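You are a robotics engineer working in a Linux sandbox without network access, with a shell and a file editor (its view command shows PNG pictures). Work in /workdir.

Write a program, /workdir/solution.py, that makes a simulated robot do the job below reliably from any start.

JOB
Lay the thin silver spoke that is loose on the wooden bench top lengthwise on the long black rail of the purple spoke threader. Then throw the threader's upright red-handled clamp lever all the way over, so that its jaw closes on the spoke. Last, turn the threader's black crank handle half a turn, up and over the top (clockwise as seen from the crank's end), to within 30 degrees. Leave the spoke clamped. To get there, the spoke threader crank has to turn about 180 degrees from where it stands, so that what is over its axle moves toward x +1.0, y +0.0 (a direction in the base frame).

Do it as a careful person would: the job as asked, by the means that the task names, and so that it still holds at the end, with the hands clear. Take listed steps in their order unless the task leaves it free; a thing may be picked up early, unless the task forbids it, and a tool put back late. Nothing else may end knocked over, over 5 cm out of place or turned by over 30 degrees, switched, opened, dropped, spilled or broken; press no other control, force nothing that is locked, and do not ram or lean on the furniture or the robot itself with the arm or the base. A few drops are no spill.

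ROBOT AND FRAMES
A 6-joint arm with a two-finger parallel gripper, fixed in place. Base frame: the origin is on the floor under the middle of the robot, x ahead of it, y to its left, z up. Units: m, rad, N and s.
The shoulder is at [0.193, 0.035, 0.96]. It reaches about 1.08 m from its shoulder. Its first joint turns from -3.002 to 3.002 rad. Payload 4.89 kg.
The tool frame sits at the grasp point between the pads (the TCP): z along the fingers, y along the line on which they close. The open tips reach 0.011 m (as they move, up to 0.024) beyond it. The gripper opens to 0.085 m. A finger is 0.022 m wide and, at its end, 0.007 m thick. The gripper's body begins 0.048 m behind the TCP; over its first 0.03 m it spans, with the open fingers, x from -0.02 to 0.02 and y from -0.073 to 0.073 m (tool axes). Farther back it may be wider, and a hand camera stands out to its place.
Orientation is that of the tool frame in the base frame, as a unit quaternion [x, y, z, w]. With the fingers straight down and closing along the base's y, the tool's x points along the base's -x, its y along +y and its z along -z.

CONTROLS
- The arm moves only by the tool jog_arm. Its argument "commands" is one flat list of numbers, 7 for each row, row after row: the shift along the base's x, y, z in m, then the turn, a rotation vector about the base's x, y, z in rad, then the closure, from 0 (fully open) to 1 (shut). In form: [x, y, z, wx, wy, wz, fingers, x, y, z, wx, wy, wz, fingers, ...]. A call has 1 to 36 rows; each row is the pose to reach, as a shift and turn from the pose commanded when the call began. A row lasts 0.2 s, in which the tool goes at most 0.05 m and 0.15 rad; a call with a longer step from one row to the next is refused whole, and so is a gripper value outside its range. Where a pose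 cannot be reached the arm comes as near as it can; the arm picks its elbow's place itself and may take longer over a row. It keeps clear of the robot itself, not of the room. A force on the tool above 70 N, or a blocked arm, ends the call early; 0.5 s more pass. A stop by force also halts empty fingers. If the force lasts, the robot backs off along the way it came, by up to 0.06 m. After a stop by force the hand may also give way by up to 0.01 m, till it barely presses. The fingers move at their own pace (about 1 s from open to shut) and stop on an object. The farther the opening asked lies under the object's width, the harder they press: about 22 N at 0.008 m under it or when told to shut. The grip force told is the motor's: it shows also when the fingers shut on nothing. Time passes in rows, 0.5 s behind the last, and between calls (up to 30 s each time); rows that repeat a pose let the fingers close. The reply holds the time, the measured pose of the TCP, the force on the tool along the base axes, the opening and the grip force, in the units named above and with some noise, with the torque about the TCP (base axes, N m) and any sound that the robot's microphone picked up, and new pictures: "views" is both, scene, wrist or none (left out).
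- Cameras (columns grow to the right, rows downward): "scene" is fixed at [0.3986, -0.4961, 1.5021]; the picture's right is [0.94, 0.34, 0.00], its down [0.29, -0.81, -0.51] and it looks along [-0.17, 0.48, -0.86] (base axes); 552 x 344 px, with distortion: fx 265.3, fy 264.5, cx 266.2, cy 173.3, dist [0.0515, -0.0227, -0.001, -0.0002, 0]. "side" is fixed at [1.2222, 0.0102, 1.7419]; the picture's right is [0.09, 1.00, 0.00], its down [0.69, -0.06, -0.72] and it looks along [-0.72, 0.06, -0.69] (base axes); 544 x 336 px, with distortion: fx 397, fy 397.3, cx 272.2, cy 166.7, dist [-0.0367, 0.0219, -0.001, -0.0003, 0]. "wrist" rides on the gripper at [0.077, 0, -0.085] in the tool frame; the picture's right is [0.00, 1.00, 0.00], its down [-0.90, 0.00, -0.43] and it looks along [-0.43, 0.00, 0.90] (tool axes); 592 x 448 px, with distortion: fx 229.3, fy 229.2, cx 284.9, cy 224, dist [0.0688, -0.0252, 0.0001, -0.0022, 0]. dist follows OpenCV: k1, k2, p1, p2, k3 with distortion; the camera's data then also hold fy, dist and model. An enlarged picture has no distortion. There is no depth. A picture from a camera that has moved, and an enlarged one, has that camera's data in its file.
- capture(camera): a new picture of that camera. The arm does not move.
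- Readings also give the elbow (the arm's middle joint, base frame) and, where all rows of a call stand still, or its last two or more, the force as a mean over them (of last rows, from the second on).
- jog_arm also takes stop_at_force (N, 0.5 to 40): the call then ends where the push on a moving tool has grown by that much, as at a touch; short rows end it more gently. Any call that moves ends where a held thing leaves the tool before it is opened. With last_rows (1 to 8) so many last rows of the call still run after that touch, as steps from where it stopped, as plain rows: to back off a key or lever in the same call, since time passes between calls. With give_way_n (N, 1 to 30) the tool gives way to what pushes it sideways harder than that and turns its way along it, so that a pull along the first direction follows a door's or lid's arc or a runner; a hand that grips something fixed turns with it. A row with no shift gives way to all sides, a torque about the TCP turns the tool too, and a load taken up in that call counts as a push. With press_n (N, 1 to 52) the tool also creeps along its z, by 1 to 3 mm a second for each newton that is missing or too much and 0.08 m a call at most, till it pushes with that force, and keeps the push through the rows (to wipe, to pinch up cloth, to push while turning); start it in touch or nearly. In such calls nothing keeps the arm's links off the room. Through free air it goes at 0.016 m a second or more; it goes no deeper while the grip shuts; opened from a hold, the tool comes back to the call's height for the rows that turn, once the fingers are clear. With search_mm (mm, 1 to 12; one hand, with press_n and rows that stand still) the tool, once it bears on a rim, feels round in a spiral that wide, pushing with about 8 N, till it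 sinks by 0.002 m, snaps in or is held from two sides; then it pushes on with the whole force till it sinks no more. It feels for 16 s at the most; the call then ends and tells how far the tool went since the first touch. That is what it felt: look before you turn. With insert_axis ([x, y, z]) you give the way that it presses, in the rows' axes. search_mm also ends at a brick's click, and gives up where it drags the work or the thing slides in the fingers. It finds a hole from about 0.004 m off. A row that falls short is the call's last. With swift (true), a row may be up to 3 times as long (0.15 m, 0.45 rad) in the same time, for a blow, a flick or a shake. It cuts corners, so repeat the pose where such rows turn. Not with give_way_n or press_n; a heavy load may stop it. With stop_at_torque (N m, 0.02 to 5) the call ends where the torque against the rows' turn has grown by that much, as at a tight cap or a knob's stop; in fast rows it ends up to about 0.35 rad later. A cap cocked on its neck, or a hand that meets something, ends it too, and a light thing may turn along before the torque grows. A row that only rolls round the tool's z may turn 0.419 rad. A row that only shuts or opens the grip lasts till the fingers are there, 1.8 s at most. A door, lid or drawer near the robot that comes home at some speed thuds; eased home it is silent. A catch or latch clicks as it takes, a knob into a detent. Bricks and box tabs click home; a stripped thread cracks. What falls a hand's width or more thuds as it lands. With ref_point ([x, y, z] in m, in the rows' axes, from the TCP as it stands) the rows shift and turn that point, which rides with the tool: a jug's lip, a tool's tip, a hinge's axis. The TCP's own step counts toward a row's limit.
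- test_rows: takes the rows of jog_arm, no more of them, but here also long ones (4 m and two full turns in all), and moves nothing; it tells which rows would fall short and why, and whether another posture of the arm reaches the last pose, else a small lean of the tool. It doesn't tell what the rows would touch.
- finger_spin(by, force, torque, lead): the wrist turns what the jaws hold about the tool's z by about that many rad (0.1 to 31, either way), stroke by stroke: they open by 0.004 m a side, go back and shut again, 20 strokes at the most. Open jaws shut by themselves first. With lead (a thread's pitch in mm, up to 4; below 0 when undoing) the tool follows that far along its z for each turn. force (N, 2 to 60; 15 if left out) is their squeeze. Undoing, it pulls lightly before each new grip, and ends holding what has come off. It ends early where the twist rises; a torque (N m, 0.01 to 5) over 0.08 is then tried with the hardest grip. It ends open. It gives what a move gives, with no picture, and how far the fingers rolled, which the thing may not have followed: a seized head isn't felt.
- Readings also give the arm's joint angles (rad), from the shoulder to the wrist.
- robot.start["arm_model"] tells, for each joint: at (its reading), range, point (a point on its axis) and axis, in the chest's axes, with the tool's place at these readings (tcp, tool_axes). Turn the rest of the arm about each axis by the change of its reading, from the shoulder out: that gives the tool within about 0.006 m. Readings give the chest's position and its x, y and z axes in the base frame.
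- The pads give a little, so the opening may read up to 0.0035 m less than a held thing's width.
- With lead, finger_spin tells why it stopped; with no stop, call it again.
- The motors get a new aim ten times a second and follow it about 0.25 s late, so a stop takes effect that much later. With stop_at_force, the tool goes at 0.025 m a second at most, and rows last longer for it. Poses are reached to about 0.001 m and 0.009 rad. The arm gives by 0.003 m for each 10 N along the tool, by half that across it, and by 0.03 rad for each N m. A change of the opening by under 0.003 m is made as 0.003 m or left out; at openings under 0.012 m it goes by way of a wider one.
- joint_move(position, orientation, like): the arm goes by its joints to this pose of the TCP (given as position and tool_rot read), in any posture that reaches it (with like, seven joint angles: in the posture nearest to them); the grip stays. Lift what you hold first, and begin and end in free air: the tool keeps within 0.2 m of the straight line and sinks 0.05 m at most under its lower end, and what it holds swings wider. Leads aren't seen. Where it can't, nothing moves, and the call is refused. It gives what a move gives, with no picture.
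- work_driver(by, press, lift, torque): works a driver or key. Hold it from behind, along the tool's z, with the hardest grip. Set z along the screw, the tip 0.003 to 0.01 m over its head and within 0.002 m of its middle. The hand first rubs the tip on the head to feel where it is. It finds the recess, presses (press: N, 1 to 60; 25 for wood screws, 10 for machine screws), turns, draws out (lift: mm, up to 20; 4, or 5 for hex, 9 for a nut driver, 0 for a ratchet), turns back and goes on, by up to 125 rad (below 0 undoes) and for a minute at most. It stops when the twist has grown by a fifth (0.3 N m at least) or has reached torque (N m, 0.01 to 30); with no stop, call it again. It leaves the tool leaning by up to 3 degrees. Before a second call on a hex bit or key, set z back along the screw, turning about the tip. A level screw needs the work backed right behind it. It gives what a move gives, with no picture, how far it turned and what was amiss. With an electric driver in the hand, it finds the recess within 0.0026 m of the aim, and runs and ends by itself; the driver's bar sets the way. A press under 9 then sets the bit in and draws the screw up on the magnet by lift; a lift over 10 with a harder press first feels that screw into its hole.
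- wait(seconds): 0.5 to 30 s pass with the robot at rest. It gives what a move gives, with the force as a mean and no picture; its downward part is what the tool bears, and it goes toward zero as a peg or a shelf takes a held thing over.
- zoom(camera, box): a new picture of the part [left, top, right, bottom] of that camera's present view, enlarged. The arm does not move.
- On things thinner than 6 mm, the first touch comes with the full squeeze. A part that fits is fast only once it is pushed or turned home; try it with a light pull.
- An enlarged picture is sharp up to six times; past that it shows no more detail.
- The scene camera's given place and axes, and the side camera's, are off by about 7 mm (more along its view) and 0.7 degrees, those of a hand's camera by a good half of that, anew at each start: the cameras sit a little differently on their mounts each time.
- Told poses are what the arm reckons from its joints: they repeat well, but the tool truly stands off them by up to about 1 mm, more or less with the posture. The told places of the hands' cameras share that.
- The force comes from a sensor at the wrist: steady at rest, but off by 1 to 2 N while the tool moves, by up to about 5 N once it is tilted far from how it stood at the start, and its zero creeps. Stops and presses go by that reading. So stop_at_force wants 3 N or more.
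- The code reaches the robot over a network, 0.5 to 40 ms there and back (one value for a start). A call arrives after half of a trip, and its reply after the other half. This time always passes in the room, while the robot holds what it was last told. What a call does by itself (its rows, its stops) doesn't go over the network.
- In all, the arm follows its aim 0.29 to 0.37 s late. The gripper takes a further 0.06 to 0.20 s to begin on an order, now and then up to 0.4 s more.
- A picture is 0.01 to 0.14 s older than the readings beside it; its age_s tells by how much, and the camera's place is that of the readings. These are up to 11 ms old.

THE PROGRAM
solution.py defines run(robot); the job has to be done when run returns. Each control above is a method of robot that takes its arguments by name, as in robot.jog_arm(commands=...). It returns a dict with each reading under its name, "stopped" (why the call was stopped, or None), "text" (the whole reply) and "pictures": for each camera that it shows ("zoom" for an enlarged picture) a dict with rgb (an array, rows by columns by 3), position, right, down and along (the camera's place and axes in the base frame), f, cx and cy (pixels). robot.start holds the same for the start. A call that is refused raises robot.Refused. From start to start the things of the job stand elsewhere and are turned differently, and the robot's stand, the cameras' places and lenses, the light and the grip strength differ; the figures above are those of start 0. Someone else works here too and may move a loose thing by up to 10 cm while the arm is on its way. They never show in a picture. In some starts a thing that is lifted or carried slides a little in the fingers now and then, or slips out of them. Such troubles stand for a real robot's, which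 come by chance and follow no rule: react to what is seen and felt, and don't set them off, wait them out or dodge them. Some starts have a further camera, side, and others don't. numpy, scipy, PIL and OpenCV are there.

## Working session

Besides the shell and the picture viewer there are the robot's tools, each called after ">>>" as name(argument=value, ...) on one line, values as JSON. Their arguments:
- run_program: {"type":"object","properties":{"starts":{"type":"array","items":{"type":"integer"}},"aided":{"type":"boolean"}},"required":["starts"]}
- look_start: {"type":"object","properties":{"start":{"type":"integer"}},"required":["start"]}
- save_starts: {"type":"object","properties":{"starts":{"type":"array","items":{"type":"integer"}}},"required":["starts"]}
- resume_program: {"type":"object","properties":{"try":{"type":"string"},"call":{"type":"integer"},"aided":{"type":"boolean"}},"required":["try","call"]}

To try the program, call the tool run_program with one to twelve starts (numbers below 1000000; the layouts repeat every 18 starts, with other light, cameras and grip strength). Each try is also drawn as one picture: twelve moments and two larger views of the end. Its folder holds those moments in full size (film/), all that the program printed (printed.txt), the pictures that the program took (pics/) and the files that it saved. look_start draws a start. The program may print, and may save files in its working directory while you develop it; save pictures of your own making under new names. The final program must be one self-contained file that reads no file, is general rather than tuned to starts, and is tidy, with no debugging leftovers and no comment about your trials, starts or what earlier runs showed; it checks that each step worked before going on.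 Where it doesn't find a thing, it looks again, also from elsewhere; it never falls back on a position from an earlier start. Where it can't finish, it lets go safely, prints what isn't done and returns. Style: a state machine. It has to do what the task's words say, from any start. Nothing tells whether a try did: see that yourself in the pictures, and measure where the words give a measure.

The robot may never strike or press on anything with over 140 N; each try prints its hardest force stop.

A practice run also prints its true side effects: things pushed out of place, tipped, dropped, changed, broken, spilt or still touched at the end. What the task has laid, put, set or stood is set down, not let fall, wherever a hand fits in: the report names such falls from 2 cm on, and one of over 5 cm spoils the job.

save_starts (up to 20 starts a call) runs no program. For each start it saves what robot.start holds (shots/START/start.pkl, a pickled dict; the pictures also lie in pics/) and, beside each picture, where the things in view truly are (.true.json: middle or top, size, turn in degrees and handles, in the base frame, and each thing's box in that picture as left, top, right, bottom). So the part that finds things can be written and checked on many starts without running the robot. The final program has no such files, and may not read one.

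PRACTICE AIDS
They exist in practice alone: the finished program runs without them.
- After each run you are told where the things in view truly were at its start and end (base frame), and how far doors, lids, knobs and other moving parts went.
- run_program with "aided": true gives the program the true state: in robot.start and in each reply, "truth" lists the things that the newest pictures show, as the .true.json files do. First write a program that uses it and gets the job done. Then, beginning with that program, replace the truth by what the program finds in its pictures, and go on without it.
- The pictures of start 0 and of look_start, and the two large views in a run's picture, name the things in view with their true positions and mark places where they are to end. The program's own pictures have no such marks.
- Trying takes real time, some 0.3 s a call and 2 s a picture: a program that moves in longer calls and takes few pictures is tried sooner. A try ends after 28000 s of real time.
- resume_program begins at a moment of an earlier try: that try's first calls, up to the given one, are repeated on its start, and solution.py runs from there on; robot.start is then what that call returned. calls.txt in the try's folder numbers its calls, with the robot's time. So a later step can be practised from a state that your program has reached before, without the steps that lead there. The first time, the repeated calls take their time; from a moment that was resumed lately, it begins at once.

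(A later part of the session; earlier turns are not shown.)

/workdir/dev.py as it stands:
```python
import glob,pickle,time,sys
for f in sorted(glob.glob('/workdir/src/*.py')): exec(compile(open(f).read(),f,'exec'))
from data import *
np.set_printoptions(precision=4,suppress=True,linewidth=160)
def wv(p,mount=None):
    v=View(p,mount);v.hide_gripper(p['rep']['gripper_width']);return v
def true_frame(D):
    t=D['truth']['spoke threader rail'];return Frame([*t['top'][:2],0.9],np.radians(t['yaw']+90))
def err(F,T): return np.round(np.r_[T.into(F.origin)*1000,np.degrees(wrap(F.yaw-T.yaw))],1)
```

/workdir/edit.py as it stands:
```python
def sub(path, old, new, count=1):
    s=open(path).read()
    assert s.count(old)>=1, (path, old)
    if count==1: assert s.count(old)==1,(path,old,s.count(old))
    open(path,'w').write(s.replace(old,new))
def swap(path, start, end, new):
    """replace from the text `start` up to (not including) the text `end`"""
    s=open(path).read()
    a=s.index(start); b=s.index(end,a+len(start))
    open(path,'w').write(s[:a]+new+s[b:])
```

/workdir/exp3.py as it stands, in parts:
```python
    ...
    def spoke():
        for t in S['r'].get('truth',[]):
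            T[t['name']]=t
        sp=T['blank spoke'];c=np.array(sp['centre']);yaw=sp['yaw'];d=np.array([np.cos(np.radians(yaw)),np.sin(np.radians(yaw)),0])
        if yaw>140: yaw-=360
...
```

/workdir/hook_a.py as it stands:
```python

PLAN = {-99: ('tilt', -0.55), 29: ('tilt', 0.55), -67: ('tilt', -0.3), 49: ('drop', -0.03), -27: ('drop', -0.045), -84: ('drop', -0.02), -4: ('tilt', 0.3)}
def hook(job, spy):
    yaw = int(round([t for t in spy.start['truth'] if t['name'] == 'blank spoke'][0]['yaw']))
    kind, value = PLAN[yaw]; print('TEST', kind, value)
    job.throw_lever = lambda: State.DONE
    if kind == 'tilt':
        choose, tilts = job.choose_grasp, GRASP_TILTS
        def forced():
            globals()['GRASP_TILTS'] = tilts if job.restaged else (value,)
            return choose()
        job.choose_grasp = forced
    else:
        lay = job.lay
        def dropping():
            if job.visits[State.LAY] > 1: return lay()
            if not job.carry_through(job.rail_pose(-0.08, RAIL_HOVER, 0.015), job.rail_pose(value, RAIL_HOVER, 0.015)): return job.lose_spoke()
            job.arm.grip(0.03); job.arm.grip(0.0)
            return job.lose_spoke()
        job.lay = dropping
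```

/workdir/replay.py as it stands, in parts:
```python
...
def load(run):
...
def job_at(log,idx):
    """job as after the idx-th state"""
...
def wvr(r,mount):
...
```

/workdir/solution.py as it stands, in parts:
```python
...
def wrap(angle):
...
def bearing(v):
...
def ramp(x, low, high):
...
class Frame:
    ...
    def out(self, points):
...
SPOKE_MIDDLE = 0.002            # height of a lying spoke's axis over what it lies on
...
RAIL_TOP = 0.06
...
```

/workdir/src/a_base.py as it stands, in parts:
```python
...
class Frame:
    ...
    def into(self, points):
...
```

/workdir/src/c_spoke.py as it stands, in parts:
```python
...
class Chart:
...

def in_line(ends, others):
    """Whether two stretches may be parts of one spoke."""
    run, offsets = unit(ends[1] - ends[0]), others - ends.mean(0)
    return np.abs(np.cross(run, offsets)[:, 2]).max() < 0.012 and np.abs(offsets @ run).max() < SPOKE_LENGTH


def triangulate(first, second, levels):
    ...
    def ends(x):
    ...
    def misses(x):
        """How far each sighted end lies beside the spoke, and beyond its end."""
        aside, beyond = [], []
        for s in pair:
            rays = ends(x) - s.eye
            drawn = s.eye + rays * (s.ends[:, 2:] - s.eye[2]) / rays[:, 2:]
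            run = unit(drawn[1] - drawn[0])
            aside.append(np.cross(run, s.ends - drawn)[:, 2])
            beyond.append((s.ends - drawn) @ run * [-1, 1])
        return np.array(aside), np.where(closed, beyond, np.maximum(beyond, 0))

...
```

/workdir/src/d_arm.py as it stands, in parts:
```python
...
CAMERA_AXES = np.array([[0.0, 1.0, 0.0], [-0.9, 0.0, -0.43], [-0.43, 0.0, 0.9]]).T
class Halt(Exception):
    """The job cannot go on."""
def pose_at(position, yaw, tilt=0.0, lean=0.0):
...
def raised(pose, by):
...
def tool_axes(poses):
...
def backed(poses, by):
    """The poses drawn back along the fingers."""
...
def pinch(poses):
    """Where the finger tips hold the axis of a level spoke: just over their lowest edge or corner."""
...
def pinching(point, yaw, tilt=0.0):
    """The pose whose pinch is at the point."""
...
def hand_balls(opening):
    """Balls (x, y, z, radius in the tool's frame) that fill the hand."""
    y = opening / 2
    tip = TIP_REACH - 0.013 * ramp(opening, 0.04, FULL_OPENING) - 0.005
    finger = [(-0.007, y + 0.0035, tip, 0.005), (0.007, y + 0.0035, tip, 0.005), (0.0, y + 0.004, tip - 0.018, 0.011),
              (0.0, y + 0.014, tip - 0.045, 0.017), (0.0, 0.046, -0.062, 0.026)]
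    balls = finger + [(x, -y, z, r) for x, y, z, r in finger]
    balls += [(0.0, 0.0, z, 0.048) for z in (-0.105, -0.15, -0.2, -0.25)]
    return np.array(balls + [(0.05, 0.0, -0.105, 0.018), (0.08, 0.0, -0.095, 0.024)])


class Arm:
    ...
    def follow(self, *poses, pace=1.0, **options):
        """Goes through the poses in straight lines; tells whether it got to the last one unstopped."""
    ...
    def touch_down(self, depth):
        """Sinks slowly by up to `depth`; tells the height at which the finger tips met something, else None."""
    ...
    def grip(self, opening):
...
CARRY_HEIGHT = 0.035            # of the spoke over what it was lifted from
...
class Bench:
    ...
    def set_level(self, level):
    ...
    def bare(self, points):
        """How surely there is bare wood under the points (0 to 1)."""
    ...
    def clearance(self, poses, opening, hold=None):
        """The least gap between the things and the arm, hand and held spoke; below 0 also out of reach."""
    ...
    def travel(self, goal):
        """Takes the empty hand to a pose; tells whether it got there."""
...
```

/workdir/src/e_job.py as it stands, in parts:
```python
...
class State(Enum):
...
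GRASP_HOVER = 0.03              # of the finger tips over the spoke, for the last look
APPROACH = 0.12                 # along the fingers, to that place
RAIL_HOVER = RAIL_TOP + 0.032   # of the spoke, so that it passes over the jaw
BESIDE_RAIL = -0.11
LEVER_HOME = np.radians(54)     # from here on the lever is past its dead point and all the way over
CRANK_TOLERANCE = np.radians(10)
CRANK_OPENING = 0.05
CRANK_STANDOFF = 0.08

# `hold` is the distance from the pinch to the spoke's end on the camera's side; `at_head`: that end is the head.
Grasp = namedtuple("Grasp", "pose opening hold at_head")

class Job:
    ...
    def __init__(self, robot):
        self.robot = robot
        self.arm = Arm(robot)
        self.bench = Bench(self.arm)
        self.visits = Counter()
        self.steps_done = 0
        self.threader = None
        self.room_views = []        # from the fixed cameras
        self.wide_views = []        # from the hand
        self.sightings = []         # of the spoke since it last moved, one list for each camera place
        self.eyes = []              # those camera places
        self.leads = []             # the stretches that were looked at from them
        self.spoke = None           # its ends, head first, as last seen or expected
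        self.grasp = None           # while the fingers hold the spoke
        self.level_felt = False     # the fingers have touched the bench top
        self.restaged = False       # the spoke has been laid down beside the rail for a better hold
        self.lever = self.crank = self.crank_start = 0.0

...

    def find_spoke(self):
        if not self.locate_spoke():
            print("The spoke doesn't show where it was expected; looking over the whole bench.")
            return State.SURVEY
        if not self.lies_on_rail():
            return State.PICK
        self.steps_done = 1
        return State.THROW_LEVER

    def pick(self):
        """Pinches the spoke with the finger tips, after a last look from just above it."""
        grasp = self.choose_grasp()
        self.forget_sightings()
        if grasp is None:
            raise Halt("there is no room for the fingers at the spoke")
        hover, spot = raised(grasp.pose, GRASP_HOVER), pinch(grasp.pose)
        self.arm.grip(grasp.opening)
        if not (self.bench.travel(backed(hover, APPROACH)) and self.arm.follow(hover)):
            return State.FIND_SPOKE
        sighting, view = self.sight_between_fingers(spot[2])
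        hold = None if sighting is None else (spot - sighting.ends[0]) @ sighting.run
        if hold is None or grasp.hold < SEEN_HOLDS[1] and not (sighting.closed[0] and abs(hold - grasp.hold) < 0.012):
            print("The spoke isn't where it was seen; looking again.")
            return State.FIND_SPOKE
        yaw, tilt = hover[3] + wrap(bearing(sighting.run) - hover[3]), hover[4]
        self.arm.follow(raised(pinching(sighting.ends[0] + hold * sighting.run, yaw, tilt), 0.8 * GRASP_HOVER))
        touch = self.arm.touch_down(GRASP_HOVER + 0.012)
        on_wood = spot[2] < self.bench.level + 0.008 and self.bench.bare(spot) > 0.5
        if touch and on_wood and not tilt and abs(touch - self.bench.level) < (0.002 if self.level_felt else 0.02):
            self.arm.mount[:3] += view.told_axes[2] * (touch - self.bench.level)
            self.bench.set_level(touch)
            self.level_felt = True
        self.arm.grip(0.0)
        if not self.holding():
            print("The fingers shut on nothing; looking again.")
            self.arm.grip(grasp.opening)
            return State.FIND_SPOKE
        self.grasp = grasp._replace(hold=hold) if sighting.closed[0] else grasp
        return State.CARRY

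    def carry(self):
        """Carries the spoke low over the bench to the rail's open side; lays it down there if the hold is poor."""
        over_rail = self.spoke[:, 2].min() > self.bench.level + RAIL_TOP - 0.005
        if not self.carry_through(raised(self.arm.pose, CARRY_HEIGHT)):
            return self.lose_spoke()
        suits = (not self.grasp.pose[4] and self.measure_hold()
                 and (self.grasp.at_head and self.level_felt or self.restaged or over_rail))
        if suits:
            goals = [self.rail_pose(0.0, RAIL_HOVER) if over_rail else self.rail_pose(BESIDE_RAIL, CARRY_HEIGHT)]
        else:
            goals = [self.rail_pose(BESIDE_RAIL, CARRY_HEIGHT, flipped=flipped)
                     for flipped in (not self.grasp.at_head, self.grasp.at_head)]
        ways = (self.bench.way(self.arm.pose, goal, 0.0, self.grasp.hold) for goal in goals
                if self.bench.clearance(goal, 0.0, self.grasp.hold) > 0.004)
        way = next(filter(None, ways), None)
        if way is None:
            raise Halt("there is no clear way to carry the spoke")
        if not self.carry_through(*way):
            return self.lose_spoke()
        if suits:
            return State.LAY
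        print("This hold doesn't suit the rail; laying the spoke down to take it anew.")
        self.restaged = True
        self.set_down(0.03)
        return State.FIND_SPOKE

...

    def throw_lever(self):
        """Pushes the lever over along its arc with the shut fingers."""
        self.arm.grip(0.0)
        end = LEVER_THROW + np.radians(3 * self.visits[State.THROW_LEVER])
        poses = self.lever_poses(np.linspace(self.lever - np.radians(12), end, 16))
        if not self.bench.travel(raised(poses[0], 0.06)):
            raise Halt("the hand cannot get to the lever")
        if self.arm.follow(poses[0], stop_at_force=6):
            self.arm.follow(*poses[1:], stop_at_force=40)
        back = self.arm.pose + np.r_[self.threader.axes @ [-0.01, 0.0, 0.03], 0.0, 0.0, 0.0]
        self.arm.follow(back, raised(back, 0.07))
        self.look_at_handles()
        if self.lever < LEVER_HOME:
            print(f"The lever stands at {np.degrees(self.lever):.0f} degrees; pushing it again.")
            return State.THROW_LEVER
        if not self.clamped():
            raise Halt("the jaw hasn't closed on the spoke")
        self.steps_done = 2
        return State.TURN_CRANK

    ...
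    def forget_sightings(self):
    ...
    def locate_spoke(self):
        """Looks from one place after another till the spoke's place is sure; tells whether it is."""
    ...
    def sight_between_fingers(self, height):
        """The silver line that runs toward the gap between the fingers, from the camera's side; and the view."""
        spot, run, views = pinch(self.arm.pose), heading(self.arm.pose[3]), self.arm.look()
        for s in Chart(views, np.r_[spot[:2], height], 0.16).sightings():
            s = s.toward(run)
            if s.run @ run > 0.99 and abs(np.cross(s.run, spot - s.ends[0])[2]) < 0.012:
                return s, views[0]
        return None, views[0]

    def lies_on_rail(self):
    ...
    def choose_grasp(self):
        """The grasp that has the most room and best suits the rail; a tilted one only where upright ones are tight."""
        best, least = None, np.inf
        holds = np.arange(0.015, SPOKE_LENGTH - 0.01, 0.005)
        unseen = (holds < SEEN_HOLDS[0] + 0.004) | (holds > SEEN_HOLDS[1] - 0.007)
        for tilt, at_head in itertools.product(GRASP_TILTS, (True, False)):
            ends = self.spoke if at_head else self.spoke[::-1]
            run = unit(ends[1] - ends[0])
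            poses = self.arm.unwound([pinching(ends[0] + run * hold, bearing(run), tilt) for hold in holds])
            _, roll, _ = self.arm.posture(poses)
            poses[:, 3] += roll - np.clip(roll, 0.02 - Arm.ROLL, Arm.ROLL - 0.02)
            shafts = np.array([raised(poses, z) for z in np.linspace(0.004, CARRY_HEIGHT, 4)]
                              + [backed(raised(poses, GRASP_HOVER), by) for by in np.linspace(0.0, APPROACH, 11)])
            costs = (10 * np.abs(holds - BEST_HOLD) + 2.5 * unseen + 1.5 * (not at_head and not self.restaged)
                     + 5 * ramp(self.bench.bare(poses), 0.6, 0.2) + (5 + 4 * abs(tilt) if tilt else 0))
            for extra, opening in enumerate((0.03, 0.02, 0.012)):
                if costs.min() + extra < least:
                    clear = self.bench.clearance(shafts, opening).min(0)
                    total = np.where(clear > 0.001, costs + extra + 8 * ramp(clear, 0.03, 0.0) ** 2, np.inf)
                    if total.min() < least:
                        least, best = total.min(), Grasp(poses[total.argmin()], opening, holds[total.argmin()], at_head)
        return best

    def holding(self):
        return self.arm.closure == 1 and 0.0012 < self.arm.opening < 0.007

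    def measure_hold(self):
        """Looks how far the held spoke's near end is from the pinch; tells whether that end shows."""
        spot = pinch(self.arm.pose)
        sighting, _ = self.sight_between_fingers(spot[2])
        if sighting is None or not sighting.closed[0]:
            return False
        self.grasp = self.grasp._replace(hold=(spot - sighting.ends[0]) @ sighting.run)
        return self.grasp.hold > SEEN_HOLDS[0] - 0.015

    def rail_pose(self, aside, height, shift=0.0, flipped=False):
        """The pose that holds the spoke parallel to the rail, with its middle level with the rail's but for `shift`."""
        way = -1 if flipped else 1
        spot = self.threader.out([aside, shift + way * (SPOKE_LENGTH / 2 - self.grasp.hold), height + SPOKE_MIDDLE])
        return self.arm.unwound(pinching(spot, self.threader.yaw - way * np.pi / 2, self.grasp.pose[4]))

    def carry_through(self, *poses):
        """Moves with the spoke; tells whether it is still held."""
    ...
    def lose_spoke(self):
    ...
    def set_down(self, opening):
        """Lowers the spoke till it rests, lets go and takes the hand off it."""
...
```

View /workdir/v/a.png

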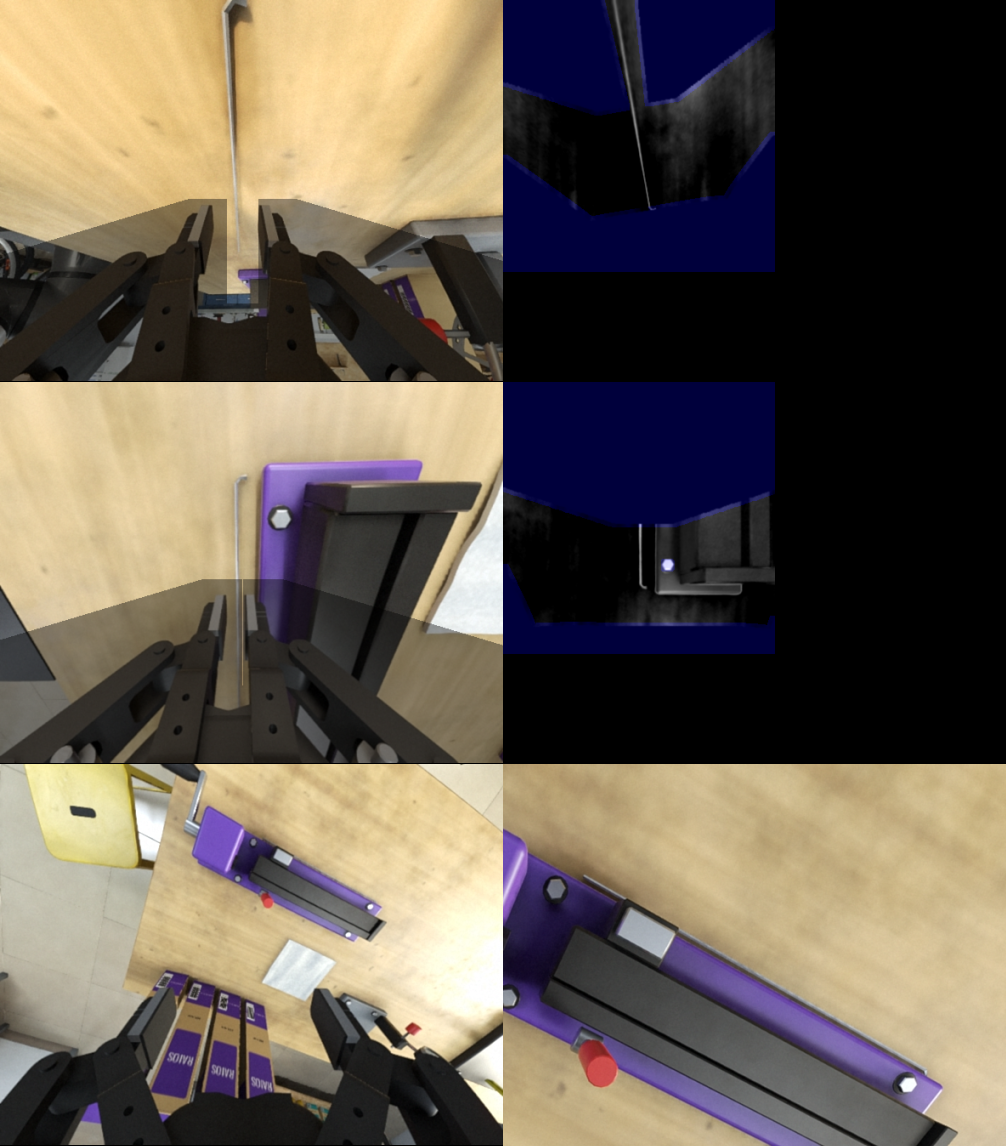

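```bash
cd /workdir && cat > t23.py <<'EOF'
from replay import *
log=load('012_start15');j,i=job_at(log,14)
for k,e in enumerate(log):
    if e[0]=='jog_arm' and e[2]['stopped'] and k>100:
        j.arm.reply=e[2];print(k,np.round(j.threader.into(pinch(j.arm.pose))*1000,1),e[2]['ft_force'],e[2]['ft_torque'],e[2]['stopped'][:200])
print(log[125][2]['text'])
print(j.threader.origin)
# finger side view: wrist picture with small opening
v=wvr(log[123][2],None)
cv2.imwrite('v/a.png',cv2.resize(np.uint8(np.clip(v.rgb[200:,130:450,::-1]*2.2,0,255)),None,fx=3,fy=3,interpolation=cv2.INTER_CUBIC))
EOF
python t23.py
```

```text
103 [-0.4 80.1 93.3] [-0.2, -0.3, 1.1] [0.03, -0.04, 0.0] stopped in row 7: the held thing left the tool; the commanded pose is now the measured one
125 [-56.5  81.   15. ] [0.3, 0.8, 1.1] [-0.11, 0.0, 0.0] stopped in row 1: the force on the tool changed by as much as was asked; the commanded pose now lies on the row's line, as far along as the tool got
145 [-55.9  80.8  15. ] [-0.2, -0.1, 0.9] [0.01, -0.07, 0.01] stopped in row 1: the force on the tool changed by as much as was asked; the commanded pose now lies on the row's line, as far along as the tool got
165 [-56.5  81.9  15. ] [0.1, 0.4, 0.7] [-0.06, 0.03, 0.01] stopped in row 1: the force on the tool changed by as much as was asked; the commanded pose now lies on the row's line, as far along as the tool got
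185 [-56.6  80.8  14.9] [0.4, 0.5, 1.3] [-0.07, 0.03, 0.01] stopped in row 1: the force on the tool changed by as much as was asked; the commanded pose now lies on the row's line, as far along as the tool got
205 [-56.   81.6  14.9] [0.2, -0.1, 1.6] [0.04, 0.1, 0.01] stopped in row 2: the force on the tool changed by as much as was asked; the commanded pose now lies on the row's line, as far along as the tool got
225 [-56.5  80.9  15. ] [0.7, 0.0, 1.4] [-0.02, 0.05, 0.0] stopped in row 1: the force on the tool changed by as much as was asked; the commanded pose now lies on the row's line, as far along as the tool got
245 [-56.   81.2  14.8] [-0.1, -1.0, 1.1] [0.14, 0.06, 0.0] stopped in row 1: the force on the tool changed by as much as was asked; the commanded pose now lies on the row's line, as far along as the tool got
265 [-57.5  81.7  12.8] [-0.3, -0.2, -0.2] [0.02, 0.12, 0.0] stopped in row 2: the force on the tool changed by as much as was asked; the commanded pose now lies on the row's line, as far along as the tool got
285 [-56.1  82.1  14.8] [0.2, -0.1, 1.3] [0.0, 0.09, -0.01] stopped in row 1: the force on the tool changed by as much as was asked; the commanded pose now lies on the row's line, as far along as the tool got
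305 [-56.   81.   14.8] [0.3, -0.4, 1.2] [0.08, 0.08, 0.0] stopped in row 1: the force on the tool changed by as much as was asked; the commanded pose now lies on the row's line, as far along as the tool got
325 [-55.7  81.2  14.9] [0.0, -0.3, 1.2] [0.06, 0.07, -0.01] stopped in row 1: the force on the tool changed by as much as was asked; the commanded pose now lies on the row's line, as far along as the tool got
345 [-56.9  81.8  14.9] [-0.2, 0.3, 1.6] [-0.05, 0.09, 0.0] stopped in row 2: the force on the tool changed by as much as was asked; the commanded pose now lies on the row's line, as far along as the tool got
time: 153.7
position: [0.493, 0.0303, 0.9363]
tool_rot: [0.711, 0.703, -0.003, -0.002]
ft_force: [0.3, 0.8, 1.1]
ft_torque: [-0.11, 0.0, 0.0]
gripper_width: 0.0125
grasp_force: 0.0
joint angles: [-0.243, -0.045, 0.0, 2.168, 2.117, 1.574, 1.34]
elbow: [0.0431, 0.011, 1.385]
joints allow a turn about the tool's z of: [1.571, -4.363]
chest position: [0.0002, 0.0001, 0.96]
chest axes: [[1.0, 0.0, 0.0], [0.0, 1.0, 0.0], [0.0, 0.0, 1.0]]
stopped in row 1: the force on the tool changed by as much as was asked; the commanded pose now lies on the row's line, as far along as the tool got
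[ 0.5497 -0.0504  0.8997]
```

View /workdir/v/a.png

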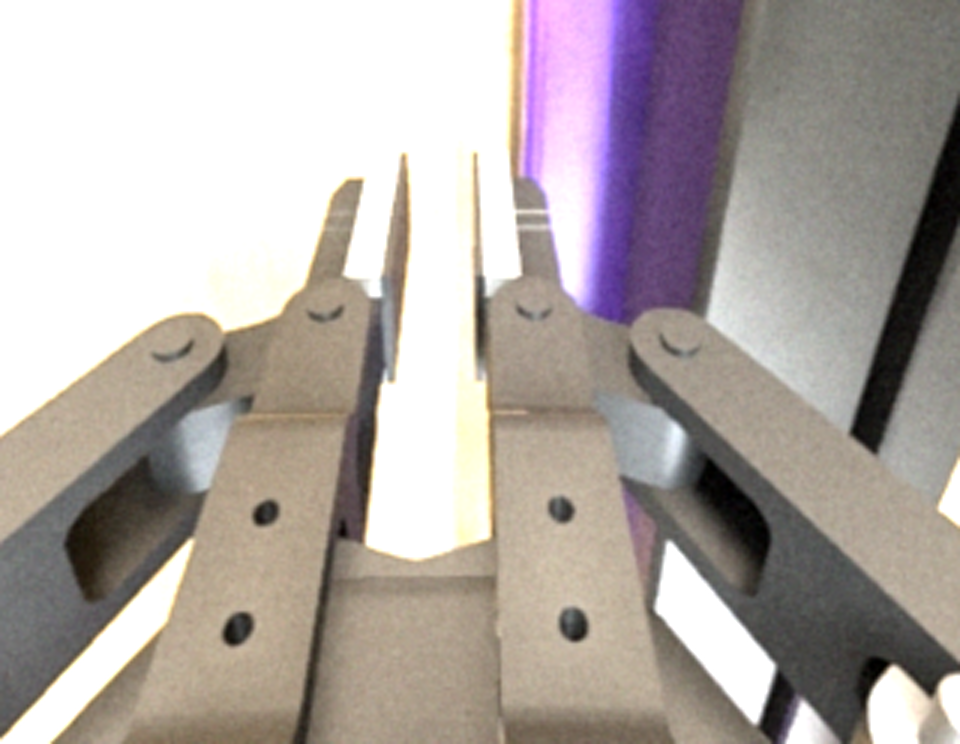

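```bash
cd /workdir && python - <<'EOF'
from edit import *
c,d,e='src/c_spoke.py','src/d_arm.py','src/e_job.py'
sub(c,'''def in_line(''','''def drawn_on(level, eye, points):
    """Where on a level the points appear from the eye."""
    rays = points - eye
    return eye + rays * (level - eye[2]) / rays[..., 2:]


def in_line(''')
sub(c,"""            rays = ends(x) - s.eye
            drawn = s.eye + rays * (s.ends[:, 2:] - s.eye[2]) / rays[:, 2:]
""","""            drawn = drawn_on(s.ends[0, 2], s.eye, ends(x))
""")
swap(d,"    finger = [(-0.007","    balls = finger +","""    finger = [(x, y + 0.0035, tip, 0.005) for x in (-0.007, 0.007)]
    finger += [(x, y + 0.008, tip - 0.004, 0.006) for x in (-0.004, 0.004)]
    finger += [(0.0, y + 0.005, tip - 0.018, 0.011), (0.0, y + 0.015, tip - 0.045, 0.018), (0.0, 0.046, -0.062, 0.026)]
""")
sub(e,"""BESIDE_RAIL = -0.11
""","""BESIDE_RAIL = -0.11
# Till it is over the rail the spoke juts out past the threader's end, so that a fallen one leaves room for the fingers.
JUT_BESIDE, JUT_CROSSING, JUT_OVER = 0.15, 0.09, 0.015
""")
sub(e,"""# `hold` is the distance from the pinch to the spoke's end on the camera's side; `at_head`: that end is the head.
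Grasp = namedtuple("Grasp", "pose opening hold at_head")""","""# hold: the distance from the pinch to the spoke's end on the camera's side; at_head: that end is the head;
# neat: the spoke sits level at the very tips of an upright hand.
Grasp = namedtuple("Grasp", "pose opening hold at_head neat", defaults=[False])""")
sub(e,"""        self.grasp = None           # while the fingers hold the spoke
""","""        self.grasp = None           # while the fingers hold the spoke
        self.misses = []            # the spots at which picking it failed since it last moved
""")
swap(e,"    def find_spoke(self):","    def throw_lever(self):",'''    def find_spoke(self):
        before = self.spoke
        if not self.locate_spoke():
            print("The spoke doesn't show where it was expected; looking over the whole bench.")
            return State.SURVEY
        if before is not None and np.linalg.norm((self.spoke - before).mean(0)) > 0.015:
            self.misses = []
        if not self.lies_on_rail():
            return State.PICK
        self.steps_done = 1
        return State.THROW_LEVER

    def pick(self):
        """Pinches the spoke with the finger tips, after a last look from just above it."""
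        grasp = self.choose_grasp()
        self.forget_sightings()
        if grasp is None:
            raise Halt("there is no room for the fingers at the spoke")
        hover, spot = raised(grasp.pose, GRASP_HOVER), pinch(grasp.pose)
        self.arm.grip(grasp.opening)
        if not (self.bench.travel(backed(hover, APPROACH)) and self.arm.follow(hover)):
            return self.miss(spot, "The hand cannot get to that part of the spoke")
        grasp = self.aim(grasp)
        if grasp is None:
            return self.miss(spot, "The spoke isn't where it was seen")
        self.arm.follow(raised(grasp.pose, 0.8 * GRASP_HOVER))
        touch = self.arm.touch_down(GRASP_HOVER + 0.012)
        neat = (touch is not None and not grasp.pose[4] and np.ptp(self.spoke[:, 2]) < 0.008
                and abs(spot[2] - SPOKE_MIDDLE - touch) < (0.004 if self.level_felt else 0.02))
        if neat and not self.level_felt and spot[2] < self.bench.level + 0.008 and self.bench.bare(spot) > 0.5:
            self.arm.mount[:3] += CAMERA_AXES[2] * (self.bench.level - touch)
            self.bench.set_level(touch)
            self.level_felt = True
        self.arm.grip(0.0)
        if not self.holding():
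            self.arm.grip(grasp.opening)
            return self.miss(spot, "The fingers shut on nothing")
        self.grasp, self.misses = grasp._replace(neat=neat), []
        return State.CARRY

    def carry(self):
        """Carries the spoke low over the bench to the rail's open side; lays it down there if the hold is poor."""
        if not self.carry_through(raised(self.arm.pose, CARRY_HEIGHT)):
            return self.lose_spoke()
        at_head = self.grasp.at_head
        suits = self.grasp.neat and self.measure_hold() and (at_head and self.level_felt or self.restaged)
        goals = [self.rail_pose(BESIDE_RAIL, CARRY_HEIGHT, JUT_BESIDE, flipped)
                 for flipped in ((False,) if suits else (not at_head, at_head))]
        ways = (self.bench.way(self.arm.pose, goal, 0.0, self.grasp.hold) for goal in goals
                if self.bench.clearance(goal, 0.0, self.grasp.hold) > 0.004)
        way = next(filter(None, ways), None)
        if way is None:
            raise Halt("there is no clear way to carry the spoke")
        if not self.carry_through(*way):
            return self.lose_spoke()
        if suits:
            return State.LAY
        print("This hold doesn't suit the rail; laying the spoke down to take it anew.")
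        self.restaged = True
        self.set_down(0.03)
        return State.FIND_SPOKE

    def lay(self):
        """Lifts the spoke over the rail, sets it between the die and the end stop, and lowers it."""
        places = [(BESIDE_RAIL, CARRY_HEIGHT, JUT_BESIDE), (-0.07, RAIL_HOVER, JUT_CROSSING),
                  (0.0, RAIL_HOVER, JUT_CROSSING), (0.0, RAIL_HOVER, JUT_OVER)]
        if not self.carry_through(*(self.rail_pose(*place) for place in places[1:])):
            return self.lose_spoke()
        if self.measure_hold():
            places, opening = [(0.0, RAIL_TOP + 0.02, 0.0), (0.0, RAIL_TOP + 0.008, 0.0)], 0.01
        else:
            print("The spoke has slid in the fingers; laying it down to take it anew.")
            places, opening = places[-2::-1], 0.03
        if not self.carry_through(*(self.rail_pose(*place) for place in places)):
            return self.lose_spoke()
        self.set_down(opening)
        return State.FIND_SPOKE

''')
sub(e,"""from the camera's side; and the view.\"\"\"""","""from the camera's side, or None.\"\"\"""")
sub(e,"""                return s, views[0]
        return None, views[0]""","""                return s
        return None""")
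sub(e,"sighting, _ = self.sight_between_fingers","sighting = self.sight_between_fingers")
sub(e,"""                     + 5 * ramp(self.bench.bare(poses), 0.6, 0.2) + (5 + 4 * abs(tilt) if tilt else 0))
""","""                     + 5 * ramp(self.bench.bare(poses), 0.6, 0.2) + (5 + 4 * abs(tilt) if tilt else 0)
                     + sum(3 * ramp(np.linalg.norm(pinch(poses) - spot, axis=1), 0.05, 0.0) for spot in self.misses))
""")
sub(e,'''    def holding(self):''','''    def aim(self, grasp):
        """The grasp, set right by a look from just above it; None if the spoke isn't there."""
        spot, (yaw, tilt) = pinch(grasp.pose), grasp.pose[3:5]
        sighting = self.sight_between_fingers(spot[2])
        if sighting is None:
            return None
        end = drawn_on(spot[2], sighting.eye, self.spoke[0 if grasp.at_head else 1])
        excess = (end - sighting.ends[0]) @ sighting.run
        if not sighting.closed[0]:
            excess = max(excess, 0.0)
        if abs(excess) > 0.012:
            return None
        spot = sighting.ends[0] + sighting.run * ((spot - sighting.ends[0]) @ sighting.run)
        pose = pinching(spot, yaw + wrap(bearing(sighting.run) - yaw), tilt)
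        return grasp._replace(pose=pose, hold=grasp.hold + excess)

    def miss(self, spot, reason):
        print(f"{reason}; looking again.")
        self.misses.append(spot)
        return State.FIND_SPOKE

    def holding(self):''')
sub(e,'''    def rail_pose(self, aside, height, shift=0.0, flipped=False):
        """The pose that holds the spoke parallel to the rail, with its middle level with the rail's but for `shift`."""
        way = -1 if flipped else 1
        spot = self.threader.out([aside, shift + way''','''    def rail_pose(self, aside, height, jut, flipped=False):
        """The pose that holds the spoke parallel to the rail, with its middle `jut` past the rail's."""
        way = -1 if flipped else 1
        spot = self.threader.out([aside, jut + way''')
sub('hook_a.py',"job.rail_pose(-0.08, RAIL_HOVER, 0.015), job.rail_pose(value, RAIL_HOVER, 0.015)","job.rail_pose(-0.07, RAIL_HOVER, JUT_CROSSING), job.rail_pose(value[0], RAIL_HOVER, JUT_CROSSING), job.rail_pose(value[0], RAIL_HOVER, value[1])")
swap('hook_a.py',"PLAN =","def hook","PLAN = {-99: ('tilt', -0.55), 29: ('drop', (-0.016, 0.09)), -67: ('drop', (0.0, 0.09)), 49: ('drop', (-0.03, 0.09)), -27: ('drop', (-0.045, 0.09)), -84: ('drop', (0.0, 0.03)), -4: ('tilt', 0.3)}\n")
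sub('mc.py',"flipped=f","JUT_BESIDE,f")
EOF
python - <<'EOF'
import numpy as np
exec(open('/workdir/dev.py').read())
# check the sign of the mount correction against the former expression
p=pose_at([0.5,0,1],0.7);A=tool_axes(p)@CAMERA_AXES
print(A[2]*0.01, CAMERA_AXES[2]*(-0.01))
EOF
sh build.sh && cat hook_a.py >> solution.py && python -c "import solution"; awk 'length>120{print FILENAME": "FNR}' src/*.py
```

```text
[ 0.      0.0043 -0.009 ] [-0.      0.0043 -0.009 ]
```

>>> run_program(starts=[3,9,10,8,6,15], aided=true)

```text
start 3: the program ran to its end; ended at 265 s after 189 calls; force stops 0; side effects: spoke clamp was not taken as far as it goes; picture: runs/013_start3/film.png
truly, at the start (base frame, m): blank spoke middle [0.56, 0.345, 0.902], turned -99.0 degrees; spoke threader rail top [0.55, -0.1, 0.96], turned -90.0 degrees; spoke clamp lever middle [0.59, -0.18, 1.002], turned to 0.0 degrees (shut 0.0, open 60.0); spoke threader crank middle [0.509, -0.353, 0.985], turned to 90.0 degrees (shut 0.0, open 360.0); spoke clamp jaw middle [0.522, -0.18, 0.965], slid to 0.0 (shut 0.0, open 0.034); thread rolling die middle [0.564, -0.254, 0.962], turned to 90.0 degrees (shut 0.0, open 360.0)
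truly, at the end (base frame, m): blank spoke middle [0.551, -0.097, 0.962], turned -90.0 degrees; spoke threader rail top [0.55, -0.1, 0.96], turned -90.0 degrees; spoke clamp lever middle [0.59, -0.18, 1.002], turned to 0.0 degrees (shut 0.0, open 60.0); spoke threader crank middle [0.509, -0.353, 0.985], turned to 90.0 degrees (shut 0.0, open 360.0); thread rolling die middle [0.564, -0.254, 0.962], turned to 90.0 degrees (shut 0.0, open 360.0); spoke clamp jaw middle [0.522, -0.18, 0.965], slid to 0.0 (shut 0.0, open 0.034); spoke carton middle [0.9, -0.2, 1.05], turned -84.0 degrees; spoke carton middle [0.9, -0.275, 1.05], turned -81.0 degrees; spoke carton middle [0.9, -0.125, 1.05], turned -87.0 degrees; spoke carton middle [0.9, -0.05, 1.05], turned -90.0 degrees; rag middle [0.73, 0.003, 0.903], its own corners [[0.799, -0.067, 0.906], [0.801, 0.071, 0.905], [0.662, 0.074, 0.903], [0.66, -0.065, 0.904]], 100% lying open
truly, parts that move: spoke clamp lever turns from 0 (shut) to 60 (open) degrees: 0 at the start, 0 to 0 on the way, 0 at the end; spoke threader crank turns from 0 (shut) to 360 (open) degrees: 90 at the start, 90 to 90 on the way, 90 at the end; spoke clamp jaw slides from 0 (shut) to 34 (open) mm: 0 at the start, 0 to 0 on the way, 0 at the end; thread rolling die turns from 0 (shut) to 360 (open) degrees: 90 at the start, 90 to 90 on the way, 90 at the end; gauge needle turns from 0 (shut) to 270 (open) degrees: 135 at the start, 135 to 135 on the way, 135 at the end; rotor feeler slides from 0 (shut) to 20 (open) mm: 0 at the start, 0 to 0 on the way, 0 at the end; rotor on the gauge turns from 0 (shut) to 360 (open) degrees: 0 at the start, 0 to 0 on the way, 0 at the end; wheel in the truing stand turns from 0 (shut) to 360 (open) degrees: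 0 at the start, 0 to 0 on the way, 0 at the end
TEST tilt -0.55
  ! 45 stopped in row 13: the held thing left the tool; the commanded pose is now the measured on [] [0.4467, 0.1184, 0.9548]
The spoke has slipped out of the fingers; looking for it.
The spoke isn't where it was seen; looking again.
This hold doesn't suit the rail; laying the spoke down to take it anew.
  ! 116 stopped in row 8: the held thing left the tool; the commanded pose is now the measured one [] [0.5523, 0.0415, 1.0154]
The spoke has slipped out of the fingers; looking for it.
This hold doesn't suit the rail; laying the spoke down to take it anew.
  ! 169 stopped in row 4: the held thing left the tool; the commanded pose is now the measured one [] [0.44, 0.1143, 0.9598]
The spoke has slipped out of the fingers; looking for it.
Done: the spoke is clamped on the rail and the crank has made its half turn.

start 9: the program ran to its end; ended at 158 s after 111 calls; force stops 0; side effects: spoke clamp was not taken as far as it goes; picture: runs/013_start9/film.png
truly, at the start (base frame, m): blank spoke middle [0.493, 0.302, 0.902], turned 29.0 degrees; spoke threader rail top [0.55, -0.15, 0.96], turned -90.0 degrees; spoke clamp lever middle [0.59, -0.23, 1.002], turned to 0.0 degrees (shut 0.0, open 60.0); spoke threader crank middle [0.509, -0.403, 0.985], turned to 90.0 degrees (shut 0.0, open 360.0)
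truly, at the end (base frame, m): blank spoke middle [0.551, -0.146, 0.962], turned -90.0 degrees; spoke threader rail top [0.55, -0.15, 0.96], turned -90.0 degrees; spoke clamp lever middle [0.59, -0.23, 1.002], turned to 0.0 degrees (shut 0.0, open 60.0); spoke threader crank middle [0.509, -0.403, 0.985], turned to 90.0 degrees (shut 0.0, open 360.0); spoke clamp jaw middle [0.522, -0.23, 0.965], slid to 0.0 (shut 0.0, open 0.034); thread rolling die middle [0.565, -0.304, 0.962], turned to 90.0 degrees (shut 0.0, open 360.0)
truly, parts that move: spoke clamp lever turns from 0 (shut) to 60 (open) degrees: 0 at the start, 0 to 0 on the way, 0 at the end; spoke threader crank turns from 0 (shut) to 360 (open) degrees: 90 at the start, 90 to 90 on the way, 90 at the end; thread rolling die turns from 0 (shut) to 360 (open) degrees: 90 at the start, 90 to 90 on the way, 90 at the end; spoke clamp jaw slides from 0 (shut) to 34 (open) mm: 0 at the start, 0 to 0 on the way, 0 at the end; gauge needle turns from 0 (shut) to 270 (open) degrees: 135 at the start, 135 to 135 on the way, 135 at the end; rotor feeler slides from 0 (shut) to 20 (open) mm: 0 at the start, 0 to 0 on the way, 0 at the end; rotor on the gauge turns from 0 (shut) to 360 (open) degrees: 0 at the start, 0 to 0 on the way, 0 at the end
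TEST drop (-0.016, 0.09)
The spoke has slipped out of the fingers; looking for it.
This hold doesn't suit the rail; laying the spoke down to take it anew.
Done: the spoke is clamped on the rail and the crank has made its half turn.

start 10: the program ran to its end; ended at 143 s after 103 calls; force stops 0; side effects: spoke clamp was not taken as far as it goes; picture: runs/013_start10/film.png
truly, at the start (base frame, m): blank spoke middle [0.363, 0.357, 0.902], turned -67.0 degrees; spoke threader rail top [0.55, -0.1, 0.96], turned -90.0 degrees; spoke clamp lever middle [0.59, -0.18, 1.002], turned to 0.0 degrees (shut 0.0, open 60.0); spoke threader crank middle [0.509, -0.353, 0.985], turned to 90.0 degrees (shut 0.0, open 360.0); thread rolling die middle [0.564, -0.254, 0.962], turned to 90.0 degrees (shut 0.0, open 360.0); spoke clamp jaw middle [0.522, -0.18, 0.965], slid to 0.0 (shut 0.0, open 0.034)
truly, at the end (base frame, m): blank spoke middle [0.553, -0.096, 0.962], turned -90.0 degrees; spoke threader rail top [0.55, -0.1, 0.96], turned -90.0 degrees; spoke clamp lever middle [0.59, -0.18, 1.002], turned to 0.0 degrees (shut 0.0, open 60.0); spoke threader crank middle [0.509, -0.353, 0.985], turned to 90.0 degrees (shut 0.0, open 360.0); thread rolling die middle [0.564, -0.254, 0.962], turned to 90.0 degrees (shut 0.0, open 360.0); spoke clamp jaw middle [0.522, -0.18, 0.965], slid to 0.0 (shut 0.0, open 0.034); spoke carton middle [0.9, -0.2, 1.05], turned -84.0 degrees; spoke carton middle [0.9, -0.275, 1.05], turned -81.0 degrees; spoke carton middle [0.9, -0.125, 1.05], turned -87.0 degrees; spoke carton middle [0.9, -0.05, 1.05], turned -90.0 degrees; rag middle [0.73, 0.003, 0.903], its own corners [[0.799, -0.066, 0.906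], [0.801, 0.071, 0.905], [0.662, 0.074, 0.903], [0.66, -0.065, 0.904]], 100% lying open
truly, parts that move: spoke clamp lever turns from 0 (shut) to 60 (open) degrees: 0 at the start, 0 to 0 on the way, 0 at the end; spoke threader crank turns from 0 (shut) to 360 (open) degrees: 90 at the start, 90 to 90 on the way, 90 at the end; thread rolling die turns from 0 (shut) to 360 (open) degrees: 90 at the start, 90 to 90 on the way, 90 at the end; spoke clamp jaw slides from 0 (shut) to 34 (open) mm: 0 at the start, 0 to 0 on the way, 0 at the end; gauge needle turns from 0 (shut) to 270 (open) degrees: 135 at the start, 135 to 135 on the way, 135 at the end; rotor feeler slides from 0 (shut) to 20 (open) mm: 0 at the start, 0 to 0 on the way, 0 at the end; rotor on the gauge turns from 0 (shut) to 360 (open) degrees: 0 at the start, 0 to 0 on the way, 0 at the end; wheel bench upper right drawer slides from 0 (shut) to 380 (open) mm: 0 at the start, 0 to 0 on the way, 0 at the end
TEST drop (0.0, 0.09)
The spoke has slipped out of the fingers; looking for it.
This hold doesn't suit the rail; laying the spoke down to take it anew.
Done: the spoke is clamped on the rail and the crank has made its half turn.

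start 8: the program ran to its end; ended at 290 s after 199 calls; force stops 0; side effects: spoke clamp was not taken as far as it goes; picture: runs/013_start8/film.png
truly, at the start (base frame, m): blank spoke middle [0.467, -0.233, 0.902], turned 49.0 degrees; spoke threader rail top [0.6, -0.35, 0.96], turned -90.0 degrees; spoke clamp lever middle [0.64, -0.43, 1.002], turned to 0.0 degrees (shut 0.0, open 60.0); spoke threader crank middle [0.559, -0.603, 0.985], turned to 90.0 degrees (shut 0.0, open 360.0)
truly, at the end (base frame, m): blank spoke middle [0.601, -0.347, 0.962], turned -90.0 degrees; spoke threader rail top [0.6, -0.35, 0.96], turned -90.0 degrees; spoke clamp lever middle [0.64, -0.43, 1.002], turned to 0.0 degrees (shut 0.0, open 60.0); spoke threader crank middle [0.559, -0.603, 0.985], turned to 90.0 degrees (shut 0.0, open 360.0); spoke clamp jaw middle [0.572, -0.43, 0.965], slid to 0.0 (shut 0.0, open 0.034); rotor on the gauge middle [0.847, -0.033, 1.05], turned to 0.0 degrees (shut 0.0, open 360.0); gauge needle middle [0.772, 0.045, 1.07], turned to 135.0 degrees (shut 0.0, open 270.0); rag middle [0.78, -0.247, 0.903], its own corners [[0.849, -0.317, 0.906], [0.851, -0.179, 0.905], [0.712, -0.176, 0.903], [0.71, -0.315, 0.904]], 100% lying open; thread rolling die middle [0.614, -0.504, 0.962], turned to 90.0 degrees (shut 0.0, open 360.0); rotor feeler middle [0.764, 0.025, 0.995], slid to 0.0 (shut 0.0, open 0.02); spoke carton middle [0.95, -0.3, 1.05], turned -90.0 degrees; spoke carton middle [0.95, -0.375, 1.05], turned -87.0 degrees
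truly, parts that move: spoke clamp lever turns from 0 (shut) to 60 (open) degrees: 0 at the start, 0 to 0 on the way, 0 at the end; spoke threader crank turns from 0 (shut) to 360 (open) degrees: 90 at the start, 90 to 90 on the way, 90 at the end; thread rolling die turns from 0 (shut) to 360 (open) degrees: 90 at the start, 90 to 90 on the way, 90 at the end; spoke clamp jaw slides from 0 (shut) to 34 (open) mm: 0 at the start, 0 to 0 on the way, 0 at the end; gauge needle turns from 0 (shut) to 270 (open) degrees: 135 at the start, 135 to 135 on the way, 135 at the end; rotor feeler slides from 0 (shut) to 20 (open) mm: 0 at the start, 0 to 0 on the way, 0 at the end; rotor on the gauge turns from 0 (shut) to 360 (open) degrees: 0 at the start, 0 to 0 on the way, 0 at the end; wheel in the truing stand turns from 0 (shut) to 360 (open) degrees: 0 at the start, 0 to 0 on the way, 0 at the end
TEST drop (-0.03, 0.09)
  ! 44 stopped in row 4: the held thing left the tool; the commanded pose is now the measured one [] [0.4289, -0.2794, 0.9598]
The spoke has slipped out of the fingers; looking for it.
The spoke has slipped out of the fingers; looking for it.
This hold doesn't suit the rail; laying the spoke down to take it anew.
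  ! 129 stopped in row 12: the held thing left the tool; the commanded pose is now the measured on [] [0.6018, -0.2747, 1.0151]
The spoke has slipped out of the fingers; looking for it.
  ! 155 stopped in row 4: the held thing left the tool; the commanded pose is now the measured one [] [0.6014, -0.1632, 1.0143]
The spoke has slipped out of the fingers; looking for it.
This hold doesn't suit the rail; laying the spoke down to take it anew.
Done: the spoke is clamped on the rail and the crank has made its half turn.

start 6: the program ran to its end; ended at 146 s after 105 calls; force stops 0; side effects: spoke clamp was not taken as far as it goes; picture: runs/013_start6/film.png
truly, at the start (base frame, m): blank spoke middle [0.622, 0.195, 0.902], turned -27.0 degrees; spoke threader rail top [0.55, -0.1, 0.96], turned -90.0 degrees; spoke clamp lever middle [0.59, -0.18, 1.002], turned to 0.0 degrees (shut 0.0, open 60.0); spoke threader crank middle [0.509, -0.353, 0.985], turned to 90.0 degrees (shut 0.0, open 360.0); spoke clamp jaw middle [0.522, -0.18, 0.965], slid to 0.0 (shut 0.0, open 0.034); thread rolling die middle [0.564, -0.254, 0.962], turned to 90.0 degrees (shut 0.0, open 360.0)
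truly, at the end (base frame, m): blank spoke middle [0.55, -0.095, 0.962], turned -90.0 degrees; spoke threader rail top [0.55, -0.1, 0.96], turned -90.0 degrees; spoke clamp lever middle [0.59, -0.18, 1.002], turned to 0.0 degrees (shut 0.0, open 60.0); spoke threader crank middle [0.509, -0.353, 0.985], turned to 90.0 degrees (shut 0.0, open 360.0); spoke carton middle [0.9, -0.05, 1.05], turned -90.0 degrees; spoke carton middle [0.9, -0.125, 1.05], turned -87.0 degrees; rotor on the gauge middle [0.797, 0.217, 1.05], turned to 0.0 degrees (shut 0.0, open 360.0); spoke clamp jaw middle [0.522, -0.18, 0.965], slid to 0.0 (shut 0.0, open 0.034); rag middle [0.73, 0.003, 0.903], its own corners [[0.799, -0.066, 0.906], [0.801, 0.071, 0.905], [0.662, 0.074, 0.903], [0.66, -0.065, 0.904]], 100% lying open; spoke carton middle [0.9, -0.2, 1.05], turned -84.0 degrees; thread rolling die middle [0.564, -0.254, 0.962], turned to 90.0 degrees (shut 0.0, open 360.0); rotor feeler middle [0.714, 0.275, 0.995], slid to 0.0 (shut 0.0, open 0.02); spoke carton middle [0.9, -0.275, 1.05], turned -81.0 degrees
truly, parts that move: spoke clamp lever turns from 0 (shut) to 60 (open) degrees: 0 at the start, 0 to 0 on the way, 0 at the end; spoke threader crank turns from 0 (shut) to 360 (open) degrees: 90 at the start, 90 to 90 on the way, 90 at the end; spoke clamp jaw slides from 0 (shut) to 34 (open) mm: 0 at the start, 0 to 0 on the way, 0 at the end; thread rolling die turns from 0 (shut) to 360 (open) degrees: 90 at the start, 90 to 90 on the way, 90 at the end; gauge needle turns from 0 (shut) to 270 (open) degrees: 135 at the start, 135 to 135 on the way, 135 at the end; rotor feeler slides from 0 (shut) to 20 (open) mm: 0 at the start, 0 to 0 on the way, 0 at the end; rotor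 on the gauge turns from 0 (shut) to 360 (open) degrees: 0 at the start, 0 to 0 on the way, 0 at the end; wheel bench upper right drawer slides from 0 (shut) to 380 (open) mm: 0 at the start, 0 to 0 on the way, 0 at the end
TEST drop (-0.045, 0.09)
The spoke has slipped out of the fingers; looking for it.
This hold doesn't suit the rail; laying the spoke down to take it anew.
Done: the spoke is clamped on the rail and the crank has made its half turn.

start 15: the program ran to its end; ended at 332 s after 227 calls; force stops 0; side effects: spoke clamp was not taken as far as it goes; picture: runs/013_start15/film.png
truly, at the start (base frame, m): blank spoke middle [0.572, 0.423, 0.902], turned -84.0 degrees; spoke threader rail top [0.55, -0.05, 0.96], turned -90.0 degrees; spoke clamp lever middle [0.59, -0.13, 1.002], turned to 0.0 degrees (shut 0.0, open 60.0); spoke threader crank middle [0.509, -0.303, 0.985], turned to 90.0 degrees (shut 0.0, open 360.0)
truly, at the end (base frame, m): blank spoke middle [0.55, -0.046, 0.962], turned -89.0 degrees; spoke threader rail top [0.55, -0.05, 0.96], turned -90.0 degrees; spoke clamp lever middle [0.59, -0.13, 1.002], turned to 0.0 degrees (shut 0.0, open 60.0); spoke threader crank middle [0.509, -0.303, 0.985], turned to 90.0 degrees (shut 0.0, open 360.0); thread rolling die middle [0.564, -0.204, 0.962], turned to 90.0 degrees (shut 0.0, open 360.0); spoke clamp jaw middle [0.522, -0.13, 0.965], slid to 0.0 (shut 0.0, open 0.034); spoke carton middle [0.9, -0.15, 1.05], turned -84.0 degrees; spoke carton middle [0.9, -0.225, 1.05], turned -81.0 degrees; spoke carton middle [0.9, -0.075, 1.05], turned -87.0 degrees; spoke carton middle [0.9, 0.0, 1.05], turned -90.0 degrees; rag middle [0.73, 0.053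, 0.903], its own corners [[0.799, -0.016, 0.906], [0.801, 0.121, 0.905], [0.662, 0.124, 0.903], [0.66, -0.015, 0.904]], 100% lying open
truly, parts that move: spoke clamp lever turns from 0 (shut) to 60 (open) degrees: 0 at the start, 0 to 0 on the way, 0 at the end; spoke threader crank turns from 0 (shut) to 360 (open) degrees: 90 at the start, 90 to 90 on the way, 90 at the end; thread rolling die turns from 0 (shut) to 360 (open) degrees: 90 at the start, 90 to 90 on the way, 90 at the end; spoke clamp jaw slides from 0 (shut) to 34 (open) mm: 0 at the start, 0 to 0 on the way, 0 at the end; gauge needle turns from 0 (shut) to 270 (open) degrees: 135 at the start, 135 to 135 on the way, 135 at the end; rotor feeler slides from 0 (shut) to 20 (open) mm: 0 at the start, 0 to 0 on the way, 0 at the end; rotor on the gauge turns from 0 (shut) to 360 (open) degrees: 0 at the start, 0 to 0 on the way, 0 at the end; wheel in the truing stand turns from 0 (shut) to 360 (open) degrees: 0 at the start, 0 to 0 on the way, 0 at the end
TEST drop (0.0, 0.03)
  ! 44 stopped in row 4: the held thing left the tool; the commanded pose is now the measured one [] [0.5653, 0.4842, 0.9595]
The spoke has slipped out of the fingers; looking for it.
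  ! 69 stopped in row 6: the held thing left the tool; the commanded pose is now the measured one [] [0.5093, 0.3794, 0.9585]
The spoke has slipped out of the fingers; looking for it.
The spoke has slipped out of the fingers; looking for it.
  ! 131 stopped in row 4: the held thing left the tool; the commanded pose is now the measured one [] [0.5496, 0.0725, 1.0257]
The spoke has slipped out of the fingers; looking for it.
  ! 158 stopped in row 4: the held thing left the tool; the commanded pose is now the measured one [] [0.5498, 0.0728, 1.0256]
The spoke has slipped out of the fingers; looking for it.
This hold doesn't suit the rail; laying the spoke down to take it anew.
  ! 217 stopped in row 6: the held thing left the tool; the commanded pose is now the measured one [] [0.5126, 0.1032, 1.0157]
The spoke has slipped out of the fingers; looking for it.
Done: the spoke is clamped on the rail and the crank has made its half turn.
```

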